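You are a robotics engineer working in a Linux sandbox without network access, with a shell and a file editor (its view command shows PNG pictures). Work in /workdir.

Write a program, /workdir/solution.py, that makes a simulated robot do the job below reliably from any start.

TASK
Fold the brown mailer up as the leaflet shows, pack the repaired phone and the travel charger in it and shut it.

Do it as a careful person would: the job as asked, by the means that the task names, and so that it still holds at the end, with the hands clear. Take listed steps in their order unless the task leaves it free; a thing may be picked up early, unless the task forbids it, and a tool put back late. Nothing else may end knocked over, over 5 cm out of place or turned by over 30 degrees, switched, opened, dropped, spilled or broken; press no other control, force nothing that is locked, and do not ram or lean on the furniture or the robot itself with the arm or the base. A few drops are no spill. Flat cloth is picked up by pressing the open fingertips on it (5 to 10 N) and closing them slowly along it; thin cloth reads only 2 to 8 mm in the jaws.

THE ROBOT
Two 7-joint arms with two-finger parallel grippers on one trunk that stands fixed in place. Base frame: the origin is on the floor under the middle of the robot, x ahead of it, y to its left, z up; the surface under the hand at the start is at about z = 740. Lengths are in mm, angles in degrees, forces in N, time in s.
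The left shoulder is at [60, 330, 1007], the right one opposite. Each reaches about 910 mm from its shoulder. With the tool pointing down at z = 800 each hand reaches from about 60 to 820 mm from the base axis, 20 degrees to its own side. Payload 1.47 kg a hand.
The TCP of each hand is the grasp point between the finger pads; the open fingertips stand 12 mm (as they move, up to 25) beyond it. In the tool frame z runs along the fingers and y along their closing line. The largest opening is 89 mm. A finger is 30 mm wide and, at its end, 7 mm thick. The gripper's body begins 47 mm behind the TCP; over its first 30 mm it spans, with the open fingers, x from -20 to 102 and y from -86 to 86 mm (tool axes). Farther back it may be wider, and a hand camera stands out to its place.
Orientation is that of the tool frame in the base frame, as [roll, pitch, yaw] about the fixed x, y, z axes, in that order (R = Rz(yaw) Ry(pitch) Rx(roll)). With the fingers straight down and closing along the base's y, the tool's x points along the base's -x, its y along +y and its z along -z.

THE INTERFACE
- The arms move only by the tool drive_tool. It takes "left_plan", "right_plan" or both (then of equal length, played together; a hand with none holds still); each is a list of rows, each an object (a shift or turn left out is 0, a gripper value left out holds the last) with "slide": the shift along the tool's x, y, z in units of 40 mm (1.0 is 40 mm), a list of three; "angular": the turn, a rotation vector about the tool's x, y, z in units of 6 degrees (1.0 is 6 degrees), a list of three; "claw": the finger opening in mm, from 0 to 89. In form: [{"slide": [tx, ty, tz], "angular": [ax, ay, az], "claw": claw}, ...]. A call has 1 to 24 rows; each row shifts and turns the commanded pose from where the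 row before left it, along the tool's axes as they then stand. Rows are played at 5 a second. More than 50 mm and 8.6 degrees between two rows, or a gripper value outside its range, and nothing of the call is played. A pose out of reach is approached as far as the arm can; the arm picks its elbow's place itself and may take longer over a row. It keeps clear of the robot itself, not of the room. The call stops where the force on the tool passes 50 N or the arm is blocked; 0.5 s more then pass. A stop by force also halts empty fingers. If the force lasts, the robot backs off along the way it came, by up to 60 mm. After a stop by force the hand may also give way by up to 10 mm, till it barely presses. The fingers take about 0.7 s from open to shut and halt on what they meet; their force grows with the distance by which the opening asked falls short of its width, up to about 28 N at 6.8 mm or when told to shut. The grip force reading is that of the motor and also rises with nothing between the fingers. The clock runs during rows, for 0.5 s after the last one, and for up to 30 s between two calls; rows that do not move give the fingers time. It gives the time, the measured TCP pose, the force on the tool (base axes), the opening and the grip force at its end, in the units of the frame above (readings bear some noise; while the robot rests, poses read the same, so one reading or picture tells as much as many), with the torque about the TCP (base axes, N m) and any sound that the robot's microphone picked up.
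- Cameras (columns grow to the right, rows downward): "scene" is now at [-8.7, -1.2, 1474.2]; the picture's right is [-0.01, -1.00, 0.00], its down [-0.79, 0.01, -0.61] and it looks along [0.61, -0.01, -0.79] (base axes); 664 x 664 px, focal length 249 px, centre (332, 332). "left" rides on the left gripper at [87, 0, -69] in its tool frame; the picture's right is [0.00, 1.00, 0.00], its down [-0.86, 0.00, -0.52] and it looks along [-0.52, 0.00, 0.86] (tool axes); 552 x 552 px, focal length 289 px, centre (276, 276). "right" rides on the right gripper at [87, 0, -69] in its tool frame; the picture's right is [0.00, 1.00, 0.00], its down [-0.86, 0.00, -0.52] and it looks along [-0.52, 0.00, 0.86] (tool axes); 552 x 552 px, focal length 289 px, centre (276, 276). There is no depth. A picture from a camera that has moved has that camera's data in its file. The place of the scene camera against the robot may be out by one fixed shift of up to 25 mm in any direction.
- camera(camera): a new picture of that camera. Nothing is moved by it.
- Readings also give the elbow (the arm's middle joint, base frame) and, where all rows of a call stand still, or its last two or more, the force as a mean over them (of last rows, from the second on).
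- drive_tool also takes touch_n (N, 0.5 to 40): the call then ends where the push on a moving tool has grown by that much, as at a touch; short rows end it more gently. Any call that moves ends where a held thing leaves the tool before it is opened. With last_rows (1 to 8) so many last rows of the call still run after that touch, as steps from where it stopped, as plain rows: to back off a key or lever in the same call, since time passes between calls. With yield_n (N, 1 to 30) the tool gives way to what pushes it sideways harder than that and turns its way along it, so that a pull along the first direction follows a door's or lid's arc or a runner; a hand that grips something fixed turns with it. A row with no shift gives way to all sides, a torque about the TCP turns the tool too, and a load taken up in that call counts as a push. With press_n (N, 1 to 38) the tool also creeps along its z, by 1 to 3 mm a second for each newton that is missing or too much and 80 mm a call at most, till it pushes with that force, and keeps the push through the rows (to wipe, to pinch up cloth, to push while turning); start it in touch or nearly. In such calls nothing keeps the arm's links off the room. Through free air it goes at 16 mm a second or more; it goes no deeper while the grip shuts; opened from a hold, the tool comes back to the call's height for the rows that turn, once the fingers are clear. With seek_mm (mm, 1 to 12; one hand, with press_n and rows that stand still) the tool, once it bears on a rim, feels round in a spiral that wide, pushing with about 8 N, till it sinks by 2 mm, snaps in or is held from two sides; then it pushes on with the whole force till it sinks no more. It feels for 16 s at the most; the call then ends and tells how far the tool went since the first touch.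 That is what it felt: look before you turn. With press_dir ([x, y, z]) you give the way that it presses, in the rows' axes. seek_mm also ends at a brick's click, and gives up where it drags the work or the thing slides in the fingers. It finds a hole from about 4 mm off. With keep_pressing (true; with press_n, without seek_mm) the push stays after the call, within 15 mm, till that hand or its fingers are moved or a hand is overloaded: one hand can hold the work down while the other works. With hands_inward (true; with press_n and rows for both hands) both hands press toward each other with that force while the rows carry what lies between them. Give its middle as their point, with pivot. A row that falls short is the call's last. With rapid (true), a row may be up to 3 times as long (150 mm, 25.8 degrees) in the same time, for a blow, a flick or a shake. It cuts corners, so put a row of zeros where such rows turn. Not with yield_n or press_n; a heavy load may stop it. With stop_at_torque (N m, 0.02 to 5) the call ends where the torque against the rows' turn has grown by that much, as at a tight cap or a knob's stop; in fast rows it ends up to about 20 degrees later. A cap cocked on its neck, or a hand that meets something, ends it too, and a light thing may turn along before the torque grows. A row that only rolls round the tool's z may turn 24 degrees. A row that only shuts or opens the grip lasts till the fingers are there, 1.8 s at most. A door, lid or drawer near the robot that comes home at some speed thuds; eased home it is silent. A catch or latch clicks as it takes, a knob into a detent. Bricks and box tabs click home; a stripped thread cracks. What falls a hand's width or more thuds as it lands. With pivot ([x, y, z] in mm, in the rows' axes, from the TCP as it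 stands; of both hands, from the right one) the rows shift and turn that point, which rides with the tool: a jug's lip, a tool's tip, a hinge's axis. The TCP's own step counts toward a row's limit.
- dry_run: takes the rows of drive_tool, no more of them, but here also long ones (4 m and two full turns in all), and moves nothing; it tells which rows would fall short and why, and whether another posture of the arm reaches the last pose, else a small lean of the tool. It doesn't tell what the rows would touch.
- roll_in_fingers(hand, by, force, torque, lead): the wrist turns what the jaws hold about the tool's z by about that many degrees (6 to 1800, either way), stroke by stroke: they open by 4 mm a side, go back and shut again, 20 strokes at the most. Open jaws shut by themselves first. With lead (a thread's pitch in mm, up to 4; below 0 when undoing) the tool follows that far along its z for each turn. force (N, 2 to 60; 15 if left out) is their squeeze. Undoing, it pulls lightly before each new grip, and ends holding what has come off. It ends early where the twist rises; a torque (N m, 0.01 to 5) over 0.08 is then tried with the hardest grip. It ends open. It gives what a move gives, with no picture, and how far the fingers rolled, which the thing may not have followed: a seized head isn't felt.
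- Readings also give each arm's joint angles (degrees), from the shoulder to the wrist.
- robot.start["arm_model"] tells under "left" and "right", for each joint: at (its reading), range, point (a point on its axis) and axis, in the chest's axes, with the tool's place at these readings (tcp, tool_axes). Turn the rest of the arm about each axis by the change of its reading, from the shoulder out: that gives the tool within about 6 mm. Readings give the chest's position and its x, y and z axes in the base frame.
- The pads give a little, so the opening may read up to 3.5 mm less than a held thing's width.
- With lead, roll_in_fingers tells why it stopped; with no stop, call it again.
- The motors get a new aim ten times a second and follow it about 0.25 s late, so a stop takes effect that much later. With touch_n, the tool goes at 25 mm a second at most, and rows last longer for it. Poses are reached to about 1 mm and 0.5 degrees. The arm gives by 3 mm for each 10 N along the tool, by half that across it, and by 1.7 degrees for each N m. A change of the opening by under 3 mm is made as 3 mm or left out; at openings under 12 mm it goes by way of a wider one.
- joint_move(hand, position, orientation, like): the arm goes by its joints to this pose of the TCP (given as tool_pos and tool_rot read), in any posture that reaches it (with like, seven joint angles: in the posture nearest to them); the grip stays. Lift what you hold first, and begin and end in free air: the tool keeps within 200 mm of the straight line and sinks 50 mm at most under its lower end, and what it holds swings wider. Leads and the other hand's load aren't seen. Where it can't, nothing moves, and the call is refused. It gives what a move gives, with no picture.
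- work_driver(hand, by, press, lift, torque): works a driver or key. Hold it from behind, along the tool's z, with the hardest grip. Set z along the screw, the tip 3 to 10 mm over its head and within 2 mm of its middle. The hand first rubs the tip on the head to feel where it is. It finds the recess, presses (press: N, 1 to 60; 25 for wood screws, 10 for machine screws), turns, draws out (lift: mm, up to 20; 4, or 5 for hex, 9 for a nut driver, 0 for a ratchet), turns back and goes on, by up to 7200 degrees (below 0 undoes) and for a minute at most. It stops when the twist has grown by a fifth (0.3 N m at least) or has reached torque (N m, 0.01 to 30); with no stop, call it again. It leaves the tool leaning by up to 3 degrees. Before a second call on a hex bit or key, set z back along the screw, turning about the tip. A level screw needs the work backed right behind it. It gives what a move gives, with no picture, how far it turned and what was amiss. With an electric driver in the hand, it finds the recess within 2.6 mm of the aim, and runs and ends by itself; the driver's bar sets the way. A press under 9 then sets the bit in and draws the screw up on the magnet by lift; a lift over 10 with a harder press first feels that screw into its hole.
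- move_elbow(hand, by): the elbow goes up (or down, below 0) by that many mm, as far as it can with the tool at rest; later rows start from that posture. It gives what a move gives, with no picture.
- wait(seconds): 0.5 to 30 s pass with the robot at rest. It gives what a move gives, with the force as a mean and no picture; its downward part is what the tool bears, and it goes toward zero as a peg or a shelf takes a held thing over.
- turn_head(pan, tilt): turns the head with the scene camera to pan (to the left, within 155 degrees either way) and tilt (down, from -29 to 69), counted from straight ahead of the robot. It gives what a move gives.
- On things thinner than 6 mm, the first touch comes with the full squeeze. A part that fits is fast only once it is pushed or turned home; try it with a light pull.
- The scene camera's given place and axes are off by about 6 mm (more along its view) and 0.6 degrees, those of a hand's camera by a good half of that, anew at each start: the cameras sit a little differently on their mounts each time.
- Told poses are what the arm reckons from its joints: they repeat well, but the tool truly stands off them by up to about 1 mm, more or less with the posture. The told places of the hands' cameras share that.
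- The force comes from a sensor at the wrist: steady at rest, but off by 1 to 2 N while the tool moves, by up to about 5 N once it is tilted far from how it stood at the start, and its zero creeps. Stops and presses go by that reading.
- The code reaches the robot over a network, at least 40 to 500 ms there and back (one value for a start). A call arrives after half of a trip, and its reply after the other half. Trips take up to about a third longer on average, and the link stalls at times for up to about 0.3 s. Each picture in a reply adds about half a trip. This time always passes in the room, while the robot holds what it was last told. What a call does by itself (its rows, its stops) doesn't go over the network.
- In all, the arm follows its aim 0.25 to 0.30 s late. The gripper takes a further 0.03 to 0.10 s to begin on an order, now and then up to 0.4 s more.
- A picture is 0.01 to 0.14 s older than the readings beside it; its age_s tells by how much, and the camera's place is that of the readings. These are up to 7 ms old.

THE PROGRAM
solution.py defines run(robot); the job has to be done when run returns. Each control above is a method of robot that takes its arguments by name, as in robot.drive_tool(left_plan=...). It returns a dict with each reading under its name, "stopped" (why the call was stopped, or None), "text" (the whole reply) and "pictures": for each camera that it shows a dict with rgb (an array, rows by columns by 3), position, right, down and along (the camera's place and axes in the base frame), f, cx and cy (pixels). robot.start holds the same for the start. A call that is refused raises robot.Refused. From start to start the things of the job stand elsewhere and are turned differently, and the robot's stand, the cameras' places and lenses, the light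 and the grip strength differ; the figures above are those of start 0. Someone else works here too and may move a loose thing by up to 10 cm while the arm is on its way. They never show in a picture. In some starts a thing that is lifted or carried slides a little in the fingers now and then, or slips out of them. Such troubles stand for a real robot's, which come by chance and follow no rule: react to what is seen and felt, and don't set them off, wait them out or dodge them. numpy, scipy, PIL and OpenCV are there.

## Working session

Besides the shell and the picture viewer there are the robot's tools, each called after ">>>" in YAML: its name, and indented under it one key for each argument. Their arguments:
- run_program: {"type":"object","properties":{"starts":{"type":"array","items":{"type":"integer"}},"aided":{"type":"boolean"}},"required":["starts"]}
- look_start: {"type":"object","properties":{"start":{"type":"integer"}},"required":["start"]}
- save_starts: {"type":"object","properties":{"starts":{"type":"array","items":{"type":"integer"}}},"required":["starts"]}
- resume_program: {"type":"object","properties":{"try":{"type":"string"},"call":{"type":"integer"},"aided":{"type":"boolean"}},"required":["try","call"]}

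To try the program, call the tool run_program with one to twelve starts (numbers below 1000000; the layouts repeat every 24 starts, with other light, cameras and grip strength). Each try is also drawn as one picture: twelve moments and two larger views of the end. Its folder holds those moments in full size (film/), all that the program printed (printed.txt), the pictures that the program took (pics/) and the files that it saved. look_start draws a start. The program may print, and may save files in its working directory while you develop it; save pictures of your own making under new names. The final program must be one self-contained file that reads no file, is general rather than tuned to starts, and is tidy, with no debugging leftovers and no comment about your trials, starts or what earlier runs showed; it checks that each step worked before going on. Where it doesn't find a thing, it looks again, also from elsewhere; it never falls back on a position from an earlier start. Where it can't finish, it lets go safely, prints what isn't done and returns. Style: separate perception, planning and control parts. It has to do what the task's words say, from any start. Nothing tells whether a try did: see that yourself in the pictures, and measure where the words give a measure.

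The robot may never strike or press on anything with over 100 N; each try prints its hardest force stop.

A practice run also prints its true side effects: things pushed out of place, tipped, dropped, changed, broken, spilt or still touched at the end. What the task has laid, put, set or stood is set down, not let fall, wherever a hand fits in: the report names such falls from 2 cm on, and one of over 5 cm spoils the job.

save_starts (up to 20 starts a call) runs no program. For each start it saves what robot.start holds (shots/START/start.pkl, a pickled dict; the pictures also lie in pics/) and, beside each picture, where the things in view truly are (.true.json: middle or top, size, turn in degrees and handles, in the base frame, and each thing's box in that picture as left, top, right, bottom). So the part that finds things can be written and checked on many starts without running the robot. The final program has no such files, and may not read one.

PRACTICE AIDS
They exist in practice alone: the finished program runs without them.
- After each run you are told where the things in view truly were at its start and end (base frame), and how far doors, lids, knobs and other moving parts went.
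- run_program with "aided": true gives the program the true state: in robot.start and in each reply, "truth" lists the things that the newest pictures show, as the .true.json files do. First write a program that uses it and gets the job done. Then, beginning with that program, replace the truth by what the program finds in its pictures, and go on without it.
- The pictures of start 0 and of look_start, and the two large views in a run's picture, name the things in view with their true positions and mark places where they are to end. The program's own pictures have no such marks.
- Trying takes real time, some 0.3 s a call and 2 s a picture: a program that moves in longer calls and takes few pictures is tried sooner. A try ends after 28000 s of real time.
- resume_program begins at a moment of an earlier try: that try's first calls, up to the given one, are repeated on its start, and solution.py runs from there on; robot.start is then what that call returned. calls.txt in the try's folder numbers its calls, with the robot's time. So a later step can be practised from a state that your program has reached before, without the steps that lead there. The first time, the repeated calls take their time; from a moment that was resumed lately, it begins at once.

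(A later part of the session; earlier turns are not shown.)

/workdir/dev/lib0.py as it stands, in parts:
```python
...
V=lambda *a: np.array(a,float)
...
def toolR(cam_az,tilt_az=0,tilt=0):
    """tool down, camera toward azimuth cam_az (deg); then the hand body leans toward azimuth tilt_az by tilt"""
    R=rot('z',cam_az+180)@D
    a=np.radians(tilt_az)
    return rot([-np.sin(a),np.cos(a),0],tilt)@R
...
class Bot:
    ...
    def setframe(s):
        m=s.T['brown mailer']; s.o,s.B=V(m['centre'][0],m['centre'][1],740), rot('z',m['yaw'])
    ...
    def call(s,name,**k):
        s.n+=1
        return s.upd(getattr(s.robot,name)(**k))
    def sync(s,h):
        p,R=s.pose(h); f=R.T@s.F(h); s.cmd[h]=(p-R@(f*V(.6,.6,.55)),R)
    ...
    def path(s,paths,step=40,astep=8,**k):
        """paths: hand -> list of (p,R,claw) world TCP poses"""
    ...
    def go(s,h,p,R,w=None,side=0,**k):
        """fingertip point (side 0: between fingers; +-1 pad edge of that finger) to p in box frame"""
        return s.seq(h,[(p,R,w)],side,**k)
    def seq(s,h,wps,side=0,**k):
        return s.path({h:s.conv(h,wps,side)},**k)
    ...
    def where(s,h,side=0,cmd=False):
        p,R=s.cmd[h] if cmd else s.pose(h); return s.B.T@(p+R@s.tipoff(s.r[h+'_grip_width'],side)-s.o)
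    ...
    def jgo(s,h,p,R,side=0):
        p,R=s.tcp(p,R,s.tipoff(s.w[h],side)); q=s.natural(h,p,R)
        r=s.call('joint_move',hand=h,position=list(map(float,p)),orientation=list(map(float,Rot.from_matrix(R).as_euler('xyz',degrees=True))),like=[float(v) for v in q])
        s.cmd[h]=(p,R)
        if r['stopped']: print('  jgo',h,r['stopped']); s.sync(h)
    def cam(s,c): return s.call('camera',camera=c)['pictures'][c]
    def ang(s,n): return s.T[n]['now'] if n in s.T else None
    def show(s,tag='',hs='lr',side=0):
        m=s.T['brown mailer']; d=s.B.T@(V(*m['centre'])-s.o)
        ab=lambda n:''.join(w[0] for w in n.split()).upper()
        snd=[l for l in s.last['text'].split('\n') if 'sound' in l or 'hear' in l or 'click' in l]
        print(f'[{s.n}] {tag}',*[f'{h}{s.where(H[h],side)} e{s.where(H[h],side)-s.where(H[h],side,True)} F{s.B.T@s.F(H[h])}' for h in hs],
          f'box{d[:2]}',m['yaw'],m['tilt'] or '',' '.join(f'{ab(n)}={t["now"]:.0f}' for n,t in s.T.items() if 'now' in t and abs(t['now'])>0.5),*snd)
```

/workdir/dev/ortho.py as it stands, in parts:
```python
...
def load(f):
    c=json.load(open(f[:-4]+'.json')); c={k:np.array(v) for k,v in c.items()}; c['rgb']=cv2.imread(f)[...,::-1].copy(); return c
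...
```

View /workdir/start0/pics/000_scene.png

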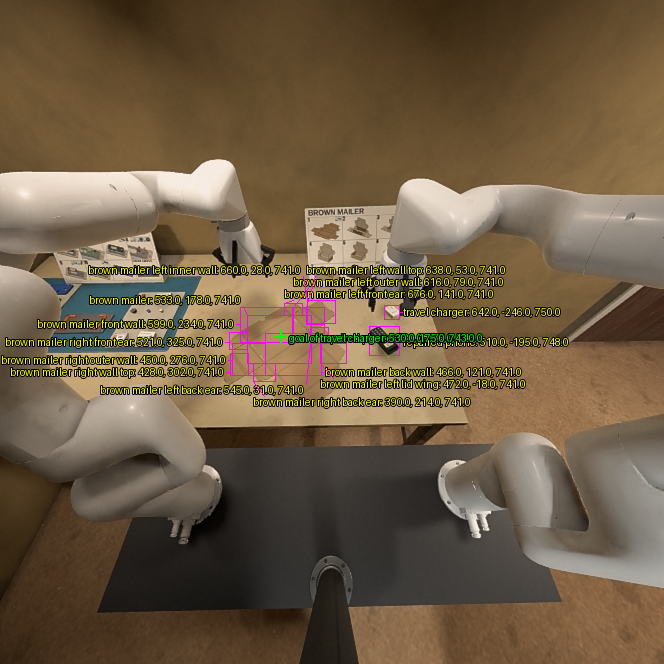

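```bash
cd /workdir; ls runs; ls runs/*/pics | head -80; cat dev/mont.py dev/ortho.py; python3 -c "
import json;d=json.load(open('shots/9/pics/000_scene.true.json'));
for t in (d if isinstance(d,list) else d.get('things',d)): print(t)" | cut -c1-400 | head -40
```

```text
003_start11
004_start9
005_start9
006_start9
007_start9
008_start9
009_start9
010_start9
011_start9
012_start9
013_start9
014_start9
015_start9
016_start9
017_start9
018_start9
runs/003_start11/pics:
000_left.json
000_left.png
000_right.json
000_right.png
000_scene.json
000_scene.png
002_right.json
002_right.png
006_right.json
006_right.png
008_right.json
008_right.png
011_right.json
011_right.png
013_right.json
013_right.png
015_right.json
015_right.png
018_right.json
018_right.png
020_right.json
020_right.png
021_scene.json
021_scene.png

runs/004_start9/pics:
000_left.json
000_left.png
000_right.json
000_right.png
000_scene.json
000_scene.png
003_left.json
003_left.png
006_left.json
006_left.png
008_left.json
008_left.png
010_left.json
010_left.png
012_left.json
012_left.png

runs/005_start9/pics:
000_left.json
000_left.png
000_right.json
000_right.png
000_scene.json
000_scene.png

runs/006_start9/pics:
000_left.json
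000_left.png
000_right.json
000_right.png
000_scene.json
000_scene.png
003_right.json
003_right.png
006_right.json
006_right.png
008_right.json
008_right.png
012_left.json
012_left.png
014_left.json
014_left.png
021_right.json
021_right.png
025_right.json
025_right.png
028_right.json
028_right.png
032_right.json
032_right.png
035_right.json
035_right.png
039_right.json
import sys
from PIL import Image, ImageDraw
out=sys.argv[1]; cols=int(sys.argv[2]); sz=int(sys.argv[3]); fs=sys.argv[4:]
ims=[Image.open(f).convert('RGB') for f in fs]
h=int(sz*ims[0].height/ims[0].width)
im=Image.new('RGB',(cols*sz,((len(fs)+cols-1)//cols)*h))
for i,(f,a) in enumerate(zip(fs,ims)):
    a=a.resize((sz,h),Image.LANCZOS); ImageDraw.Draw(a).text((3,3),f.split('/')[-1][:-4],fill=(255,255,0))
    im.paste(a,((i%cols)*sz,(i//cols)*h))
im.save(out)
import json,cv2,numpy as np,sys
from lib0 import *
def load(f):
    c=json.load(open(f[:-4]+'.json')); c={k:np.array(v) for k,v in c.items()}; c['rgb']=cv2.imread(f)[...,::-1].copy(); return c
def proj(c,P):
    d=P-c['position']; z=d@c['along']; return np.stack([c['cx']+c['f']*(d@c['right'])/z,c['cy']+c['f']*(d@c['down'])/z],-1)
def ortho(c,o,B,x0,x1,y0,y1,s,z=2.7):
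    X,Y=np.meshgrid(np.arange(x0,x1,1/s),np.arange(y1,y0,-1/s))
    P=np.stack([X,Y,X*0+z],-1)@B.T+o
    uv=(proj(c,P)-0.5).astype(np.float32)
    return cv2.remap(c['rgb'],uv[...,0],uv[...,1],cv2.INTER_CUBIC)
if __name__=='__main__':
    import glob
    fs=sorted(glob.glob('/workdir/runs/006_start9/pics/*t.png'))[2:7]
    o,B=V(566,38,740),rot('z',-69)
    im=ortho(load(fs[0]),o,B,0,240,-130,130,4); im2=ortho(load(fs[4]),o,B,-160,20,30,290,4)
    for I,x0,y1 in((im,0,130),(im2,-160,290)):
        for x in range(-240,240,20):
            for y in range(-140,300,20):
                cv2.circle(I,((x-x0)*4,(y1-y)*4),1,(0,0,255),-1)
                if x%40==0 and y%40==0: cv2.putText(I,f'{x},{y}',((x-x0)*4+2,(y1-y)*4-2),0,0.35,(0,0,255))
    cv2.imwrite('/workdir/dev/a.png',np.hstack([im,im2])[...,::-1])
{'name': 'brown mailer', 'centre': [566.0, 38.0, 741.0], 'size': [196.0, 113.0, 3.0], 'yaw': -69.0, 'tilt': 0, 'foot_top_z': [740.0, 743.0], 'box': [236, 308, 311, 362]}
{'name': 'repaired phone', 'centre': [728.0, -282.0, 748.0], 'size': [49.0, 114.0, 16.0], 'yaw': 112.0, 'tilt': 0, 'foot_top_z': [740.0, 756.0], 'box': [345, 266, 375, 292]}
{'name': 'brown mailer inside', 'top': [569.0, 40.0, 743.0], 'size': [152.0, 86.0], 'yaw': -69.0}
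{'name': 'travel charger', 'centre': [763.0, -177.0, 750.0], 'size': [38.0, 52.0, 20.0], 'yaw': -32.0, 'tilt': 0, 'foot_top_z': [740.0, 760.0], 'box': [320, 270, 337, 283]}
{'name': 'brown mailer left front ear', 'centre': [443.0, 120.0, 741.0], 'handles': [[440.0, 140.0, 741.0]], 'moves': 'turns', 'axis': [0.93, 0.36, 0.0], 'pivot': [450.0, 96.0, 741.0], 'now': -0.0, 'shut_open': [90.0, 0.0], 'box': [237, 362, 261, 382]}
{'name': 'brown mailer left wall top', 'centre': [508.0, 191.0, 741.0], 'moves': 'turns', 'axis': [0.93, 0.36, 0.0], 'pivot': [509.0, 187.0, 741.0], 'now': 0.0, 'shut_open': [90.0, 0.0], 'box': [215, 345, 231, 373]}
{'name': 'brown mailer left inner wall', 'centre': [496.0, 222.0, 741.0], 'handles': [[488.0, 242.0, 741.0]], 'moves': 'turns', 'axis': [0.93, 0.36, 0.0], 'pivot': [507.0, 194.0, 741.0], 'now': 0.0, 'shut_open': [90.0, 0.0], 'box': [196, 346, 229, 383]}
{'name': 'brown mailer left outer wall', 'centre': [520.0, 159.0, 741.0], 'moves': 'turns', 'axis': [0.93, 0.36, 0.0], 'pivot': [531.0, 130.0, 741.0], 'now': -0.0, 'shut_open': [90.0, 0.0], 'box': [216, 335, 252, 373]}
{'name': 'brown mailer front wall', 'centre': [485.0, 8.0, 741.0], 'moves': 'turns', 'axis': [-0.36, 0.93, 0.0], 'pivot': [513.0, 18.0, 741.0], 'now': 0.0, 'shut_open': [90.0, 0.0], 'box': [253, 331, 321, 377]}
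{'name': 'brown mailer left back ear', 'centre': [603.0, 181.0, 741.0], 'handles': [[592.0, 198.0, 741.0]], 'moves': 'turns', 'axis': [0.93, 0.36, 0.0], 'pivot': [614.0, 158.0, 741.0], 'now': 0.0, 'shut_open': [90.0, 0.0], 'box': [216, 322, 236, 342]}
{'name': 'brown mailer right front ear', 'centre': [528.0, -104.0, 741.0], 'handles': [[539.0, -121.0, 741.0]], 'moves': 'turns', 'axis': [-0.93, -0.36, 0.0], 'pivot': [517.0, -82.0, 741.0], 'now': -0.0, 'shut_open': [90.0, 0.0], 'box': [311, 325, 332, 344]}
{'name': 'brown mailer back wall', 'centre': [647.0, 69.0, 741.0], 'moves': 'turns', 'axis': [0.36, -0.93, 0.0], 'pivot': [618.0, 58.0, 741.0], 'now': -0.0, 'shut_open': [90.0, 0.0], 'box': [229, 297, 291, 334]}
{'name': 'brown mailer left lid wing', 'centre': [688.0, 202.0, 741.0], 'handles': [[691.0, 226.0, 741.0]], 'moves': 'turns', 'axis': [0.93, 0.36, 0.0], 'pivot': [694.0, 180.0, 741.0], 'now': 0.0, 'shut_open': [90.0, 0.0], 'box': [207, 301, 231, 322]}
{'name': 'brown mailer right inner wall', 'centre': [635.0, -145.0, 741.0], 'handles': [[643.0, -166.0, 741.0]], 'moves': 'turns', 'axis': [-0.93, -0.36, 0.0], 'pivot': [625.0, -117.0, 741.0], 'now': 0.0, 'shut_open': [90.0, 0.0], 'box': [311, 293, 343, 320]}
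{'name': 'brown mailer right wall top', 'centre': [624.0, -114.0, 741.0], 'moves': 'turns', 'axis': [-0.93, -0.36, 0.0], 'pivot': [622.0, -111.0, 741.0], 'now': 0.0, 'shut_open': [90.0, 0.0], 'box': [309, 300, 329, 322]}
{'name': 'brown mailer lid', 'centre': [727.0, 100.0, 741.0], 'moves': 'turns', 'axis': [0.36, -0.93, 0.0], 'pivot': [675.0, 80.0, 741.0], 'now': -0.0, 'shut_open': [90.0, 0.0], 'box': [219, 279, 281, 321]}
```

```bash
cd /workdir; python3 dev/mont.py dev/a.png 3 552 runs/003_start11/pics/0{06,08,11,13,15,18}_right.png; ls pics; ls pics/*
```

```text
ls: cannot access 'pics/*': No such file or directory
```

View /workdir/dev/a.png

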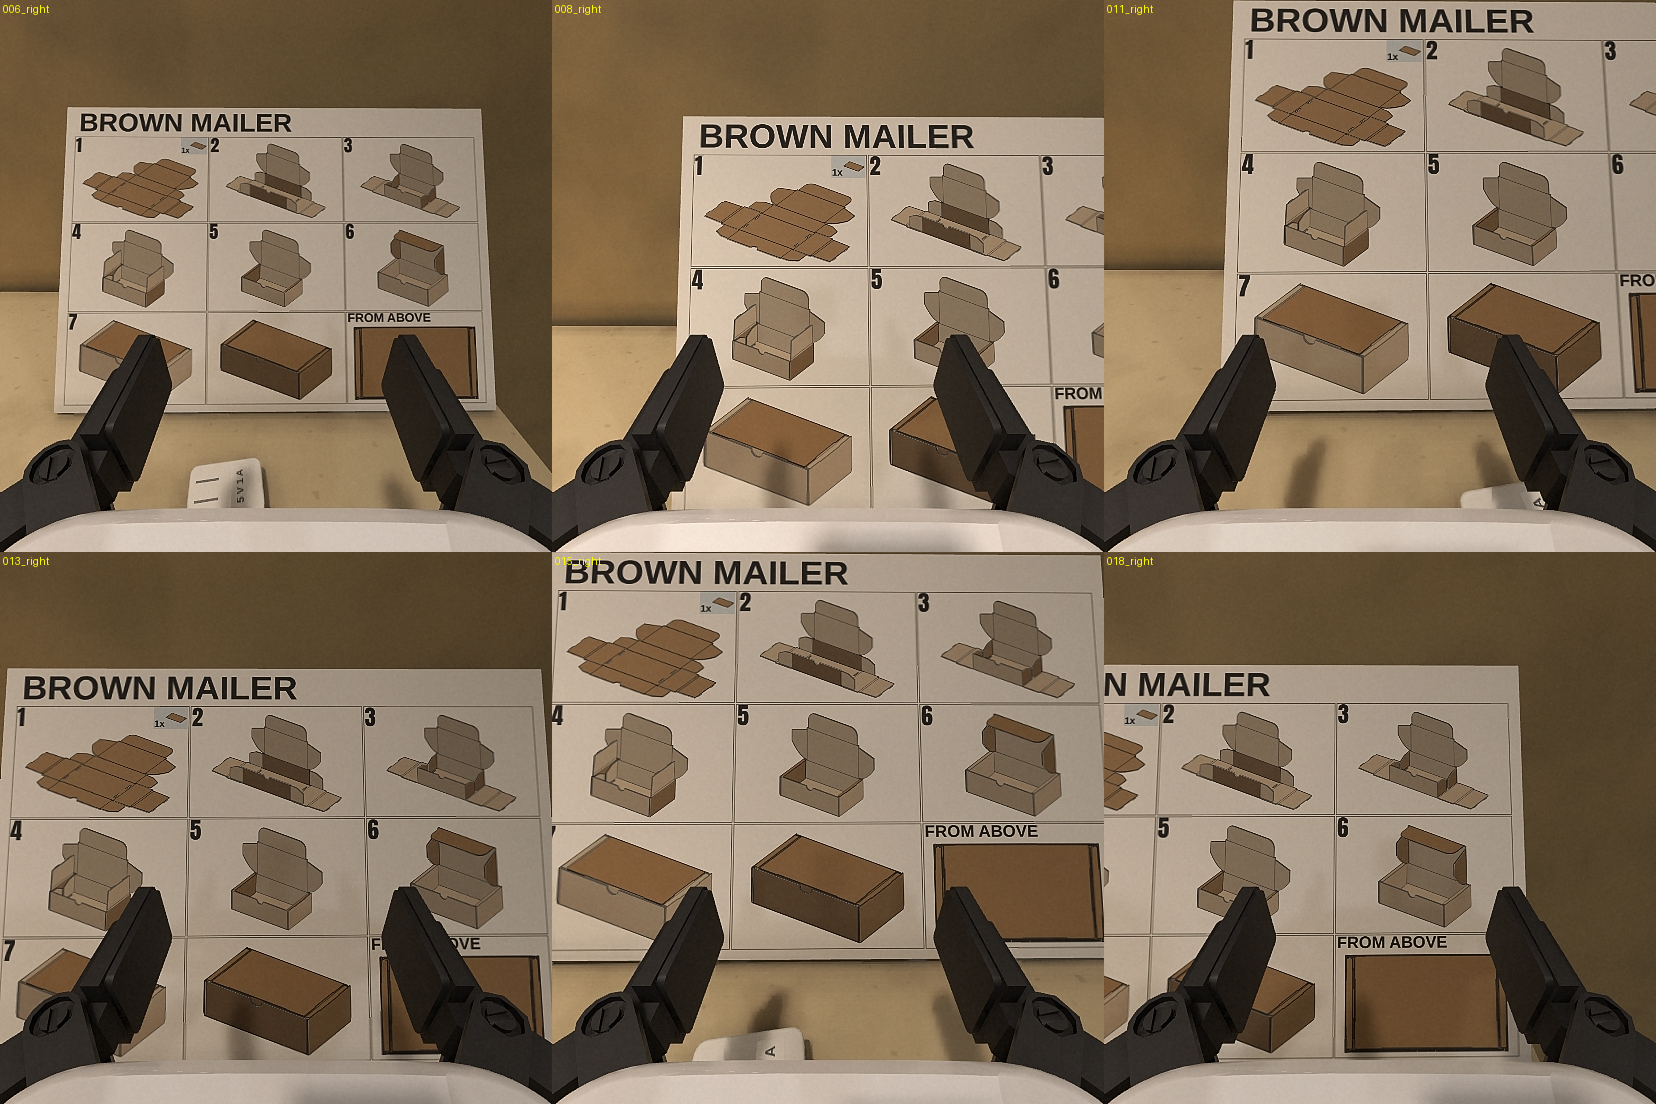

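```bash
cd /workdir; cat > solution.py <<'E'
import sys; sys.path.insert(0,'/workdir/dev')
from lib0 import *
def run(robot):
    b=Bot(robot); Y=0; sd=1
    T=lambda l: toolR(90,0,l)
    RL=toolR(180,180,25)
    b.jgo('right',(250,Y,150),T(5),sd); b.jgo('left',(0,Y,100),RL); 
    b.go('left',(0,Y,20),RL,40)
    b.go('left',(0,Y,0),RL,touch_n=2,step=4); b.call('drive_tool',left_plan=[{}]*5,press_n=22,keep_pressing=True,press_dir=list(RL.T@V(0,0,-1))); b.sync('left'); b.setframe()
    b.go('right',(236,Y,60),T(5),40,sd)
    b.go('right',(236,Y,8),T(5),None,sd)
    b.go('right',(235,Y,-3),T(5),None,sd,touch_n=2,step=2)
    z0=b.where('right',sd)[2]; z=z0-1.2
    b.go('right',(235,Y,z),T(5),None,sd); b.show('down','r',sd)
    for x in (228,224,221):
        b.go('right',(x,Y,z),T(5),None,sd,step=3); b.show(f'edge{x}','r',sd)
    def arc(a,r): t=np.radians(a); return V(98.3+r*np.cos(t),Y,r*np.sin(t))
    def M():
        F=-b.B.T@b.F('right'); p=b.where('right',sd); return f'M={(p[0]-98.3)*F[2]-p[2]*F[0]:.0f}'
    for a,r,l in ((3,123,5),(6,122,15),(9,121,35),(9,110,40),(9,100,42),(20,100,42),(30,100,42),(45,100,35)):
        b.go('right',arc(a,r),T(l),None,sd,step=5); b.show(f'a{a} '+M(),'r',sd)
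    b.cam('scene')
    for a,l in ((25,42),(15,42),(30,42),(45,35),(60,25),(75,10),(90,0),(70,10),(60,20),(50,30),(70,10),(90,0),(105,0),(115,0),(95,0),(85,0),(75,10),(65,15)):
        b.go('right',arc(a,100),T(l),None,sd,step=10); b.show(f'a{a} '+M(),'r',sd)
    b.call('wait',seconds=20); b.show('w','')
    b.cam('scene')
E
```

```text
(no output)
```

>>> run_program:
  starts: [9]
  aided: true

```text
start 9: the program ran to its end; ended at 78 s after 41 calls; force stops 0; side effects: mailer is still touched; mailer right inner is still touched; picture: runs/019_start9/film.png
truly, at the start (base frame, mm): brown mailer middle [566.0, 38.0, 741.0], turned -69.0 degrees; repaired phone middle [728.0, -282.0, 748.0], turned 112.0 degrees; brown mailer inside top [569.0, 40.0, 743.0], turned -69.0 degrees; travel charger middle [763.0, -177.0, 750.0], turned -32.0 degrees; brown mailer left front ear middle [443.0, 120.0, 741.0], turned to -0.0 degrees (shut 90.0, open 0.0); brown mailer left wall top middle [508.0, 191.0, 741.0], turned to 0.0 degrees (shut 90.0, open 0.0); brown mailer left inner wall middle [496.0, 222.0, 741.0], turned to 0.0 degrees (shut 90.0, open 0.0); brown mailer left outer wall middle [520.0, 159.0, 741.0], turned to -0.0 degrees (shut 90.0, open 0.0); brown mailer front wall middle [485.0, 8.0, 741.0], turned to 0.0 degrees (shut 90.0, open 0.0); brown mailer left back ear middle [603.0, 181.0, 741.0], turned to 0.0 degrees (shut 90.0, open 0.0); brown mailer right front ear middle [528.0, -104.0, 741.0], turned to -0.0 degrees (shut 90.0, open 0.0); brown mailer back wall middle [647.0, 69.0, 741.0], turned to -0.0 degrees (shut 90.0, open 0.0); brown mailer left lid wing middle [688.0, 202.0, 741.0], turned to 0.0 degrees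 (shut 90.0, open 0.0); brown mailer right inner wall middle [635.0, -145.0, 741.0], turned to 0.0 degrees (shut 90.0, open 0.0); brown mailer right wall top middle [624.0, -114.0, 741.0], turned to 0.0 degrees (shut 90.0, open 0.0); brown mailer lid middle [727.0, 100.0, 741.0], turned to -0.0 degrees (shut 90.0, open 0.0)
truly, at the end (base frame, mm): brown mailer middle [566.0, 48.0, 741.0], turned -69.0 degrees; repaired phone middle [728.0, -282.0, 748.0], turned 112.0 degrees; brown mailer inside top [570.0, 49.0, 743.0], turned -69.0 degrees; travel charger middle [763.0, -177.0, 750.0], turned -32.0 degrees; brown mailer right inner wall middle [618.0, -89.0, 825.0], turned to 18.2 degrees (shut 90.0, open 0.0); brown mailer right wall top middle [614.0, -80.0, 794.0], turned to 2.4 degrees (shut 90.0, open 0.0); brown mailer back wall middle [648.0, 79.0, 741.0], turned to 0.0 degrees (shut 90.0, open 0.0); brown mailer front wall middle [485.0, 17.0, 742.0], turned to 0.0 degrees (shut 90.0, open 0.0); brown mailer right outer wall middle [607.0, -61.0, 766.0], turned to 53.6 degrees (shut 90.0, open 0.0); brown mailer left outer wall middle [521.0, 169.0, 742.0], turned to 0.0 degrees (shut 90.0, open 0.0); brown mailer right front ear middle [528.0, -94.0, 742.0], turned to 0.0 degrees (shut 90.0, open 0.0); brown mailer right back ear middle [689.0, -34.0, 742.0], turned to 0.0 degrees (shut 90.0, open 0.0); brown mailer left back ear middle [604.0, 190.0, 742.0], turned to 0.0 degrees (shut 90.0, open 0.0); brown mailer left front ear middle [444.0, 130.0, 742.0], turned to 0.0 degrees (shut 90.0, open 0.0); brown mailer left wall top middle [509.0, 200.0, 742.0], turned to -0.0 degrees (shut 90.0, open 0.0); brown mailer lid middle [728.0, 109.0, 741.0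], turned to -0.0 degrees (shut 90.0, open 0.0)
truly, parts that move: brown mailer left front ear turns from 90 (shut) to 0 (open) degrees: -0 at the start, -0 to -0 on the way, 0 at the end; brown mailer left wall top turns from 90 (shut) to 0 (open) degrees: 0 at the start, 0 to 0 on the way, -0 at the end; brown mailer left inner wall turns from 90 (shut) to 0 (open) degrees: 0 at the start, 0 to 0 on the way, 0 at the end; brown mailer left outer wall turns from 90 (shut) to 0 (open) degrees: -0 at the start, -0 to -0 on the way, 0 at the end; brown mailer front wall turns from 90 (shut) to 0 (open) degrees: 0 at the start, 0 to 0 on the way, 0 at the end; brown mailer left back ear turns from 90 (shut) to 0 (open) degrees: 0 at the start, 0 to 0 on the way, 0 at the end; brown mailer right front ear turns from 90 (shut) to 0 (open) degrees: -0 at the start, -0 to -0 on the way, 0 at the end; brown mailer back wall turns from 90 (shut) to 0 (open) degrees: -0 at the start, -0 to -0 on the way, 0 at the end
a9 M=6 r[211.7   2.   17.5] e[13.3  2.   2.6] F[15.3  2.2  2.3] box[-10.6   3. ] -69.0  RIW=8 RWT=7
[18] a20 M=-101 r[202.2   2.3  38.4] e[9.  2.3 4.7] F[12.   0.2  5.4] box[-10.6   3. ] -69.0  RIW=23 RWT=14
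[19] a30 M=157 r[185.1   0.3  49.8] e[-0.   0.3 -0.1] F[ 0.9  0.6 -1.3] box[-9.3  3.6] -69.0  RIW=30 RWT=9 ROW=11
[20] a45 M=186 r[169.7   1.   70.6] e[ 0.4  1.  -0. ] F[ 1.2  0.9 -1.4] box[-9.3  3.6] -69.0  RIW=33 RWT=11 ROW=23
[22] a25 M=120 r[189.4   0.7  41.5] e[ 0.3  0.7 -0.6] F[ 0.9  1.3 -0.9] box[-9.3  3.6] -69.0  RIW=22 RWT=5 ROW=13
[23] a15 M=52 r[195.    0.6  25.1] e[ 0.1  0.6 -0.7] F[ 0.1  1.2 -0.5] box[-9.3  3.6] -69.0  RIW=18 RWT=2 ROW=8
[24] a30 M=134 r[184.4   0.1  48.4] e[-0.8  0.1 -1.5] F[ 0.5  0.9 -1.3] box[-9.3  3.6] -69.0  RIW=22 RWT=5 ROW=17
[25] a45 M=163 r[169.4   1.   69.6] e[ 0.2  1.  -1. ] F[ 1.1  1.  -1.2] box[-9.3  3.6] -69.0  RIW=28 RWT=8 ROW=26
[26] a60 M=136 r[149.    0.9  86.5] e[ 0.5  0.9 -0.1] F[1.7 0.2 0.2] box[-9.3  3.6] -69.0  RIW=31 RWT=10 ROW=39
[27] a75 M=130 r[126.2   0.6  95.7] e[ 1.7  0.6 -0.9] F[ 1.5 -0.4  0.4] box[-9.3  3.6] -69.0  RIW=33 RWT=10 ROW=52
[28] a90 M=98 r[99.6  0.8 99.8] e[ 1.   0.8 -0.2] F[1.  0.4 1.4] box[-9.3  3.6] -69.0  RIW=33 RWT=10 ROW=68
[29] a70 M=55 r[132.4   0.3  93.1] e[-0.3  0.3 -0.9] F[0.6 0.4 0. ] box[-9.3  3.6] -69.0  RIW=22 RWT=5 ROW=56
[30] a60 M=54 r[148.2   0.7  85.5] e[-0.4  0.7 -1.1] F[ 0.5  0.9 -0.3] box[-9.3  3.6] -69.0  RIW=21 RWT=4 ROW=47
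[31] a50 M=47 r[161.5   1.1  76.5] e[-1.3  1.1 -0. ] F[ 0.3  0.7 -0.4] box[-9.3  3.6] -69.0  RIW=19 RWT=3 ROW=39
[32] a70 M=66 r[132.5   0.3  92.8] e[-0.3  0.3 -1.2] F[ 0.7 -0.3  0.1] box[-9.3  3.6] -69.0  RIW=20 RWT=4 ROW=57
[33] a90 M=82 r[99.4  1.  99.4] e[ 0.9  1.  -0.7] F[ 0.8 -0.6  0.1] box[-9.3  3.6] -69.0  RIW=24 RWT=6 ROW=74
[34] a105 M=64 r[72.2  1.7 97.7] e[-0.5  1.7  1. ] F[0.6 0.1 0.3] box[-9.3  3.6] -69.0  RIW=24 RWT=6 ROW=90
[35] a115 M=1069 r[61.2  2.8 94.9] e[5.7 2.8 4.3] F[ 8.8 -1.3  6.3] box[-9.3  3.6] -69.0  RIW=24 RWT=6 ROW=97
[36] a95 M=39 r[89.4  1.1 99.8] e[-0.4  1.1  0.1] F[ 0.4  0.5 -0.1] box[-9.3  3.6] -69.0  RIW=22 RWT=4 ROW=82
[37] a85 M=5 r[107.2   0.6  98.9] e[-0.   0.6 -0.8] F[ 0.   0.1 -0.2] box[-9.3  3.6] -69.0  RIW=20 RWT=4 ROW=72
[38] a75 M=18 r[123.6   0.9  96.4] e[-0.8  0.9 -0.2] F[ 0.1  0.1 -0.2] box[-9.3  3.6] -69.0  RIW=20 RWT=3 ROW=63
[39] a65 M=38 r[140.1  -0.   88.8] e[-0.8 -0.  -1.8] F[ 0.2  0.3 -0.4] box[-9.3  3.6] -69.0  RIW=18 RWT=2 ROW=54
[40] w box[-9.3  3.6] -69.0  RIW=18 RWT=2 ROW=54
```

```bash
cd /workdir; head -20 runs/019_start9/printed.txt; python3 dev/mont.py dev/a.png 2 664 runs/019_start9/pics/02*_scene.png runs/019_start9/pics/04*_scene.png
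```

```text
[9] down r[234.7   0.1   0.8] e[-0.3  0.1  1.3] F[ 0.3 -1.3  2.8] box[0. 0.] -69.0  
[10] edge228 r[228.8   0.8   0.7] e[0.6 0.8 1.2] F[ 1.1 -0.2  2.6] box[0. 0.] -69.0  
[11] edge224 r[225.2   0.2   0.6] e[1.  0.2 1.1] F[ 2.1 -0.5  1.8] box[0. 0.] -69.0  
[12] edge221 r[224.9   0.5   0.6] e[3.3 0.5 1.1] F[4.9 0.7 1. ] box[0. 0.] -69.0  
[13] a3 M=32 r[224.8   0.2   6.1] e[ 3.   0.2 -0.4] F[5.2 1.5 0. ] box[0. 0.] -69.0  RIW=2 RWT=2 ROW=1
[14] a6 M=25 r[223.8   0.1  13. ] e[3.6 0.1 0.3] F[ 4.8 -0.   0.3] box[0. 0.] -69.0  RIW=4 RWT=4 ROW=2
[15] a9 M=44 r[221.6   0.3  20.2] e[3.3 0.3 1.5] F[5.8 1.  0.6] box[0. 0.] -69.0  RIW=7 RWT=8 ROW=1
[16] a9 M=60 r[219.8   0.7  19.8] e[11.8  0.7  3.1] F[12.2  0.7  1.5] box[-0.9  0.4] -69.0  RIW=9 RWT=8
[17] a9 M=6 r[211.7   2.   17.5] e[13.3  2.   2.6] F[15.3  2.2  2.3] box[-10.6   3. ] -69.0  RIW=8 RWT=7
[18] a20 M=-101 r[202.2   2.3  38.4] e[9.  2.3 4.7] F[12.   0.2  5.4] box[-10.6   3. ] -69.0  RIW=23 RWT=14
[19] a30 M=157 r[185.1   0.3  49.8] e[-0.   0.3 -0.1] F[ 0.9  0.6 -1.3] box[-9.3  3.6] -69.0  RIW=30 RWT=9 ROW=11
[20] a45 M=186 r[169.7   1.   70.6] e[ 0.4  1.  -0. ] F[ 1.2  0.9 -1.4] box[-9.3  3.6] -69.0  RIW=33 RWT=11 ROW=23
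[22] a25 M=120 r[189.4   0.7  41.5] e[ 0.3  0.7 -0.6] F[ 0.9  1.3 -0.9] box[-9.3  3.6] -69.0  RIW=22 RWT=5 ROW=13
[23] a15 M=52 r[195.    0.6  25.1] e[ 0.1  0.6 -0.7] F[ 0.1  1.2 -0.5] box[-9.3  3.6] -69.0  RIW=18 RWT=2 ROW=8
[24] a30 M=134 r[184.4   0.1  48.4] e[-0.8  0.1 -1.5] F[ 0.5  0.9 -1.3] box[-9.3  3.6] -69.0  RIW=22 RWT=5 ROW=17
[25] a45 M=163 r[169.4   1.   69.6] e[ 0.2  1.  -1. ] F[ 1.1  1.  -1.2] box[-9.3  3.6] -69.0  RIW=28 RWT=8 ROW=26
[26] a60 M=136 r[149.    0.9  86.5] e[ 0.5  0.9 -0.1] F[1.7 0.2 0.2] box[-9.3  3.6] -69.0  RIW=31 RWT=10 ROW=39
[27] a75 M=130 r[126.2   0.6  95.7] e[ 1.7  0.6 -0.9] F[ 1.5 -0.4  0.4] box[-9.3  3.6] -69.0  RIW=33 RWT=10 ROW=52
[28] a90 M=98 r[99.6  0.8 99.8] e[ 1.   0.8 -0.2] F[1.  0.4 1.4] box[-9.3  3.6] -69.0  RIW=33 RWT=10 ROW=68
[29] a70 M=55 r[132.4   0.3  93.1] e[-0.3  0.3 -0.9] F[0.6 0.4 0. ] box[-9.3  3.6] -69.0  RIW=22 RWT=5 ROW=56Traceback (most recent call last):
  File "/workdir/dev/mont.py", line 4, in <module>
    ims=[Image.open(f).convert('RGB') for f in fs]
         ~~~~~~~~~~^^^
    fp = builtins.open(filename, "rb")
FileNotFoundError: [Errno 2] No such file or directory: 'runs/019_start9/pics/04*_scene.png'
```

View /workdir/runs/019_start9/film.png

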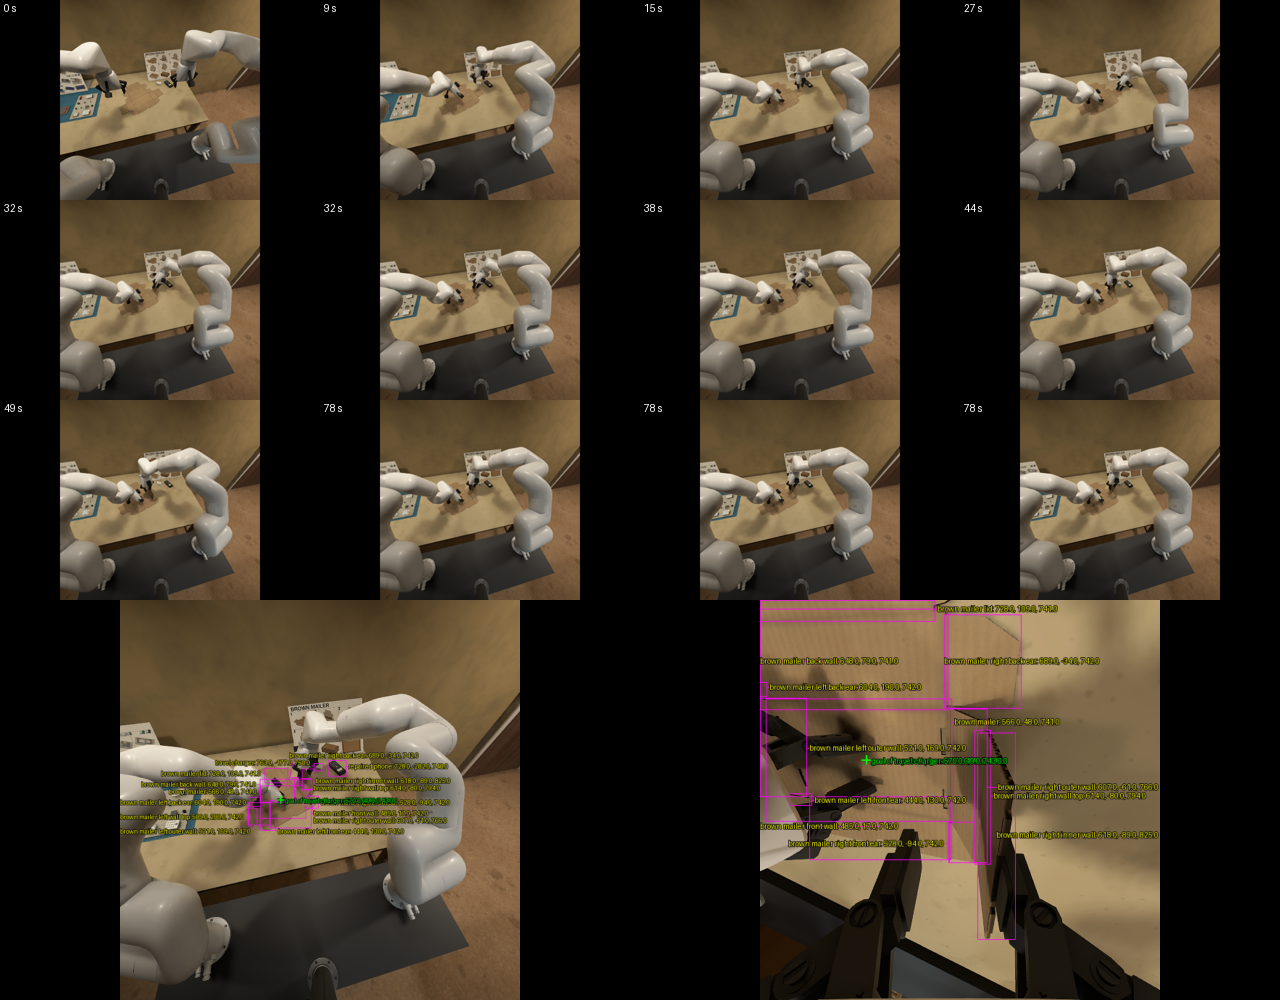

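```bash
cd /workdir; cat > solution.py <<'E'
import sys; sys.path.insert(0,'/workdir/dev')
from lib0 import *
def run(robot):
    b=Bot(robot); Y=0; sd=1; b.cam('scene'); b.setframe()
    for h in('left','right'): b.sync(h)
    T=lambda l: toolR(90,0,l)
    RL=toolR(180,180,30)
    def arc(a,r): t=np.radians(a); return V(98.3+r*np.cos(t),Y,r*np.sin(t))
    def M():
        F=-b.B.T@b.F('right'); p=b.where('right',0); return f'M={(p[0]-98.3)*F[2]-p[2]*F[0]:.0f}'
    for a in (50,40,30,20): b.go('right',arc(a,108),T(35),None,sd,step=10); b.show(f'a{a}','r',sd)
    b.go('right',arc(15,160),T(35),None,sd); b.show('free','')
    b.go('left',(0,Y,30),RL,40); b.setframe(); b.go('left',(-75,Y,10),RL,40)
    b.go('left',(-75,Y,0),RL,touch_n=2,step=4); b.call('drive_tool',left_plan=[{}]*5,press_n=22,keep_pressing=True,press_dir=list(RL.T@V(0,0,-1))); b.sync('left'); b.setframe()
    b.go('right',arc(15,160),T(35),0)
    b.go('right',arc(15,100),T(45),0)
    for amax,hold in ((90,0),(90,20),(120,0),(145,0),(170,0),(170,20)):
        b.seq('right',[(arc(a,85),T(max(0,min(45,100-a)))) for a in range(20,amax+1,10)],step=20); b.show(f'a{amax} '+M(),'r')
        if hold: b.call('wait',seconds=hold); b.show('held '+M(),'r')
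        b.seq('right',[(arc(a,85),T(max(0,min(45,100-a)))) for a in range(amax,19,-10)],step=20); b.show(f'back '+M(),'')
        b.call('wait',seconds=10); b.show('w','')
E
```

```text
(no output)
```

>>> resume_program:
  try: "019_start9"
  call: 40
  aided: true

```text
start 9: the program ran to its end; ended at 242 s after 32 calls; force stops 0; side effects: mailer is still touched; picture: runs/020_start9/film.png
truly, at the start (base frame, mm): brown mailer middle [566.0, 38.0, 741.0], turned -69.0 degrees; repaired phone middle [728.0, -282.0, 748.0], turned 112.0 degrees; brown mailer inside top [569.0, 40.0, 743.0], turned -69.0 degrees; travel charger middle [763.0, -177.0, 750.0], turned -32.0 degrees; brown mailer left front ear middle [443.0, 120.0, 741.0], turned to -0.0 degrees (shut 90.0, open 0.0); brown mailer left wall top middle [508.0, 191.0, 741.0], turned to 0.0 degrees (shut 90.0, open 0.0); brown mailer left inner wall middle [496.0, 222.0, 741.0], turned to 0.0 degrees (shut 90.0, open 0.0); brown mailer left outer wall middle [520.0, 159.0, 741.0], turned to -0.0 degrees (shut 90.0, open 0.0); brown mailer front wall middle [485.0, 8.0, 741.0], turned to 0.0 degrees (shut 90.0, open 0.0); brown mailer left back ear middle [603.0, 181.0, 741.0], turned to 0.0 degrees (shut 90.0, open 0.0); brown mailer right front ear middle [528.0, -104.0, 741.0], turned to -0.0 degrees (shut 90.0, open 0.0); brown mailer back wall middle [647.0, 69.0, 741.0], turned to -0.0 degrees (shut 90.0, open 0.0); brown mailer left lid wing middle [688.0, 202.0, 741.0], turned to 0.0 degrees (shut 90.0, open 0.0); brown mailer right inner wall middle [635.0, -145.0, 741.0], turned to 0.0 degrees (shut 90.0, open 0.0); brown mailer right wall top middle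 [624.0, -114.0, 741.0], turned to 0.0 degrees (shut 90.0, open 0.0); brown mailer lid middle [727.0, 100.0, 741.0], turned to -0.0 degrees (shut 90.0, open 0.0)
truly, at the end (base frame, mm): brown mailer middle [568.0, 48.0, 741.0], turned -69.0 degrees; repaired phone middle [728.0, -282.0, 748.0], turned 112.0 degrees; brown mailer inside top [572.0, 49.0, 743.0], turned -69.0 degrees; travel charger middle [763.0, -177.0, 750.0], turned -32.0 degrees; brown mailer left outer wall middle [523.0, 168.0, 742.0], turned to 0.0 degrees (shut 90.0, open 0.0); brown mailer left wall top middle [511.0, 200.0, 742.0], turned to -0.0 degrees (shut 90.0, open 0.0); brown mailer right wall top middle [605.0, -49.0, 806.0], turned to 20.9 degrees (shut 90.0, open 0.0); brown mailer right outer wall middle [604.0, -47.0, 772.0], turned to 84.2 degrees (shut 90.0, open 0.0); brown mailer left front ear middle [446.0, 130.0, 742.0], turned to 0.0 degrees (shut 90.0, open 0.0); brown mailer left back ear middle [606.0, 190.0, 742.0], turned to 0.0 degrees (shut 90.0, open 0.0); brown mailer left inner wall middle [499.0, 231.0, 742.0], turned to 0.0 degrees (shut 90.0, open 0.0); brown mailer right inner wall middle [598.0, -33.0, 834.0], turned to 18.6 degrees (shut 90.0, open 0.0); brown mailer right front ear middle [530.0, -95.0, 742.0], turned to 0.0 degrees (shut 90.0, open 0.0); brown mailer right back ear middle [690.0, -34.0, 742.0], turned to 0.0 degrees (shut 90.0, open 0.0); brown mailer front wall middle [487.0, 17.0, 742.0], turned to 0.0 degrees (shut 90.0, open 0.0); brown mailer back wall middle [650.0, 78.0, 741.0], turned to -0.0 degrees (shut 90.0, open 0.0)
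truly, parts that move: brown mailer left front ear turns from 90 (shut) to 0 (open) degrees: -0 at the start, -0 to -0 on the way, 0 at the end; brown mailer left wall top turns from 90 (shut) to 0 (open) degrees: 0 at the start, 0 to 0 on the way, -0 at the end; brown mailer left inner wall turns from 90 (shut) to 0 (open) degrees: 0 at the start, 0 to 0 on the way, 0 at the end; brown mailer left outer wall turns from 90 (shut) to 0 (open) degrees: -0 at the start, -0 to -0 on the way, 0 at the end; brown mailer front wall turns from 90 (shut) to 0 (open) degrees: 0 at the start, 0 to 0 on the way, 0 at the end; brown mailer left back ear turns from 90 (shut) to 0 (open) degrees: 0 at the start, 0 to 0 on the way, 0 at the end; brown mailer right front ear turns from 90 (shut) to 0 (open) degrees: -0 at the start, -0 to -0 on the way, 0 at the end; brown mailer back wall turns from 90 (shut) to 0 (open) degrees: -0 at the start, -0 to -0 on the way, -0 at the end
[2] a50 r[168.    0.8  83.1] e[0.5 0.8 0.3] F[ 0.7  1.  -0.5] box[0. 0.] -69.0  RIW=18 RWT=2 ROW=47
[3] a40 r[181.4   0.6  70.1] e[0.6 0.6 0.6] F[ 0.2  0.8 -0.5] box[0. 0.] -69.0  RIW=18 RWT=2 ROW=47
[4] a30 r[192.6   0.5  55. ] e[1.  0.5 0.9] F[ 0.3  0.7 -0.6] box[0. 0.] -69.0  RIW=17 RWT=2 ROW=43
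[5] a20 r[200.2   0.4  37.2] e[0.6 0.4 0.2] F[ 0.2  1.  -0.3] box[0. 0.] -69.0  RIW=16 RWT=1 ROW=35
[6] free box[0. 0.] -69.0  RIW=12 RWT=-1 ROW=35
  STOP ['left'] stopped in row 1 (left hand): the held thing left the tool; the commanded pose is now the measured one
[13] a90 M=164 r[100.7   0.   84. ] e[ 2.4  0.  -1. ] F[ 1.9  0.3 -0.1] box[0. 0.] -69.0  RIW=19 RWT=3 ROW=90
[14] back M=30 box[0. 0.] -69.0  RIW=18 RWT=2 ROW=48
[15] w box[0.4 0.9] -69.0  RIW=18 RWT=2 ROW=48
[16] a90 M=60 r[98.3  0.1 84.2] e[-0.   0.1 -0.8] F[0.7 0.5 0.3] box[0.4 0.9] -69.0  RIW=19 RWT=3 ROW=92
[17] held M=56 r[98.3  0.2 84.1] e[ 0.   0.2 -0.9] F[0.7 0.6 0.3] box[0.4 0.9] -69.0  RIW=19 RWT=3 ROW=92
[18] back M=53 box[0.4 0.9] -69.0  RIW=18 RWT=2 ROW=50
[19] w box[0.4 0.9] -69.0  RIW=18 RWT=2 ROW=50
[20] a120 M=45 r[55.8 -0.6 74. ] e[ 0.  -0.6  0.4] F[ 0.3 -0.4  0.6] box[0.4 0.9] -69.0  RIW=20 RWT=4 ROW=119
[21] back M=70 box[0.4 0.9] -69.0  RIW=18 RWT=2 ROW=58
[22] w box[0.4 0.9] -69.0  RIW=18 RWT=2 ROW=58
[23] a145 M=57 r[33.3 -0.9 54.6] e[ 0.1 -0.9  0. ] F[ 0.2 -0.3  0.7] box[0.4 0.9] -69.0  RIW=19 RWT=4 ROW=138
[24] back M=60 box[0.4 0.9] -69.0  RIW=18 RWT=2 ROW=70
[25] w box[0.7 1.9] -69.0  RIW=18 RWT=2 ROW=70
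[26] a170 M=760 r[11.7  1.1 20.5] e[-2.9  1.1  5.8] F[-1.  -0.3  9. ] box[0.7 1.9] -69.0  RIW=38 RWT=36 ROW=141
[27] back M=33 box[0.7 1.9] -69.0  RIW=18 RWT=16 ROW=76
[28] w box[0.7 1.9] -69.0  RIW=18 RWT=16 ROW=76
[29] a170 M=773 r[12.1  1.4 20.6] e[-2.5  1.4  5.9] F[-1.  -0.6  9.2] box[0.7 1.9] -69.0  RIW=36 RWT=39 ROW=141
[30] held M=722 r[11.6  1.5 20.2] e[-3.   1.5  5.5] F[-1.6  0.1  8.7] box[0.7 1.9] -69.0  RIW=36 RWT=39 ROW=141
[31] back M=56 box[0.7 1.9] -69.0  RIW=19 RWT=21 ROW=84
[32] w box[0.7 1.9] -69.0  RIW=19 RWT=21 ROW=84
```

```bash
cd /workdir; tail -3 runs/020_start9/calls.txt | cut -c1-200; cat > solution.py <<'E'
import sys; sys.path.insert(0,'/workdir/dev')
from lib0 import *
def run(robot):
    b=Bot(robot); Y=0; sd=1; b.cam('scene'); b.setframe()
    for h in('left','right'): b.sync(h)
    T=lambda l: toolR(90,0,l)
    def arc(a,r): t=np.radians(a); return V(98.3+r*np.cos(t),Y,r*np.sin(t))
    def A(): return ' '.join(f"{b.ang('right '+n):.1f}" for n in('outer wall','wall top','inner wall'))
    for amax,hold in ((150,0),(150,30),(150,60),(170,0),(170,30),(170,60)):
        b.seq('right',[(arc(a,50 if a>60 else 70),T(max(0,min(45,100-a)))) for a in range(40,amax+1,10)],step=20); print('max',A(),b.F('right'))
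        for i in range(hold//30): b.call('wait',seconds=30)
        b.seq('right',[(arc(a,50 if a>60 else 70),T(max(0,min(45,100-a)))) for a in range(amax,39,-10)],step=20); print('   hold',hold,'back',A())
    b.call('wait',seconds=30); b.call('wait',seconds=30); print('60s later',A())
    b.seq('right',[((160,0,170),T(0)),((0,0,170),T(0)),((20,0,45),T(0))]); print(A())
    for amin in (80,60,40,20):
        b.seq('right',[(arc(a,50),T(0)) for a in range(140,amin-1,-10)],step=20); print('min',A(),b.F('right'))
        b.seq('right',[(arc(a,50),T(0)) for a in range(amin,141,10)],step=20); print('   back',A())
E
```

```text
70 226.5 s wait
71 231.1 s drive_tool
72 241.6 s wait
```

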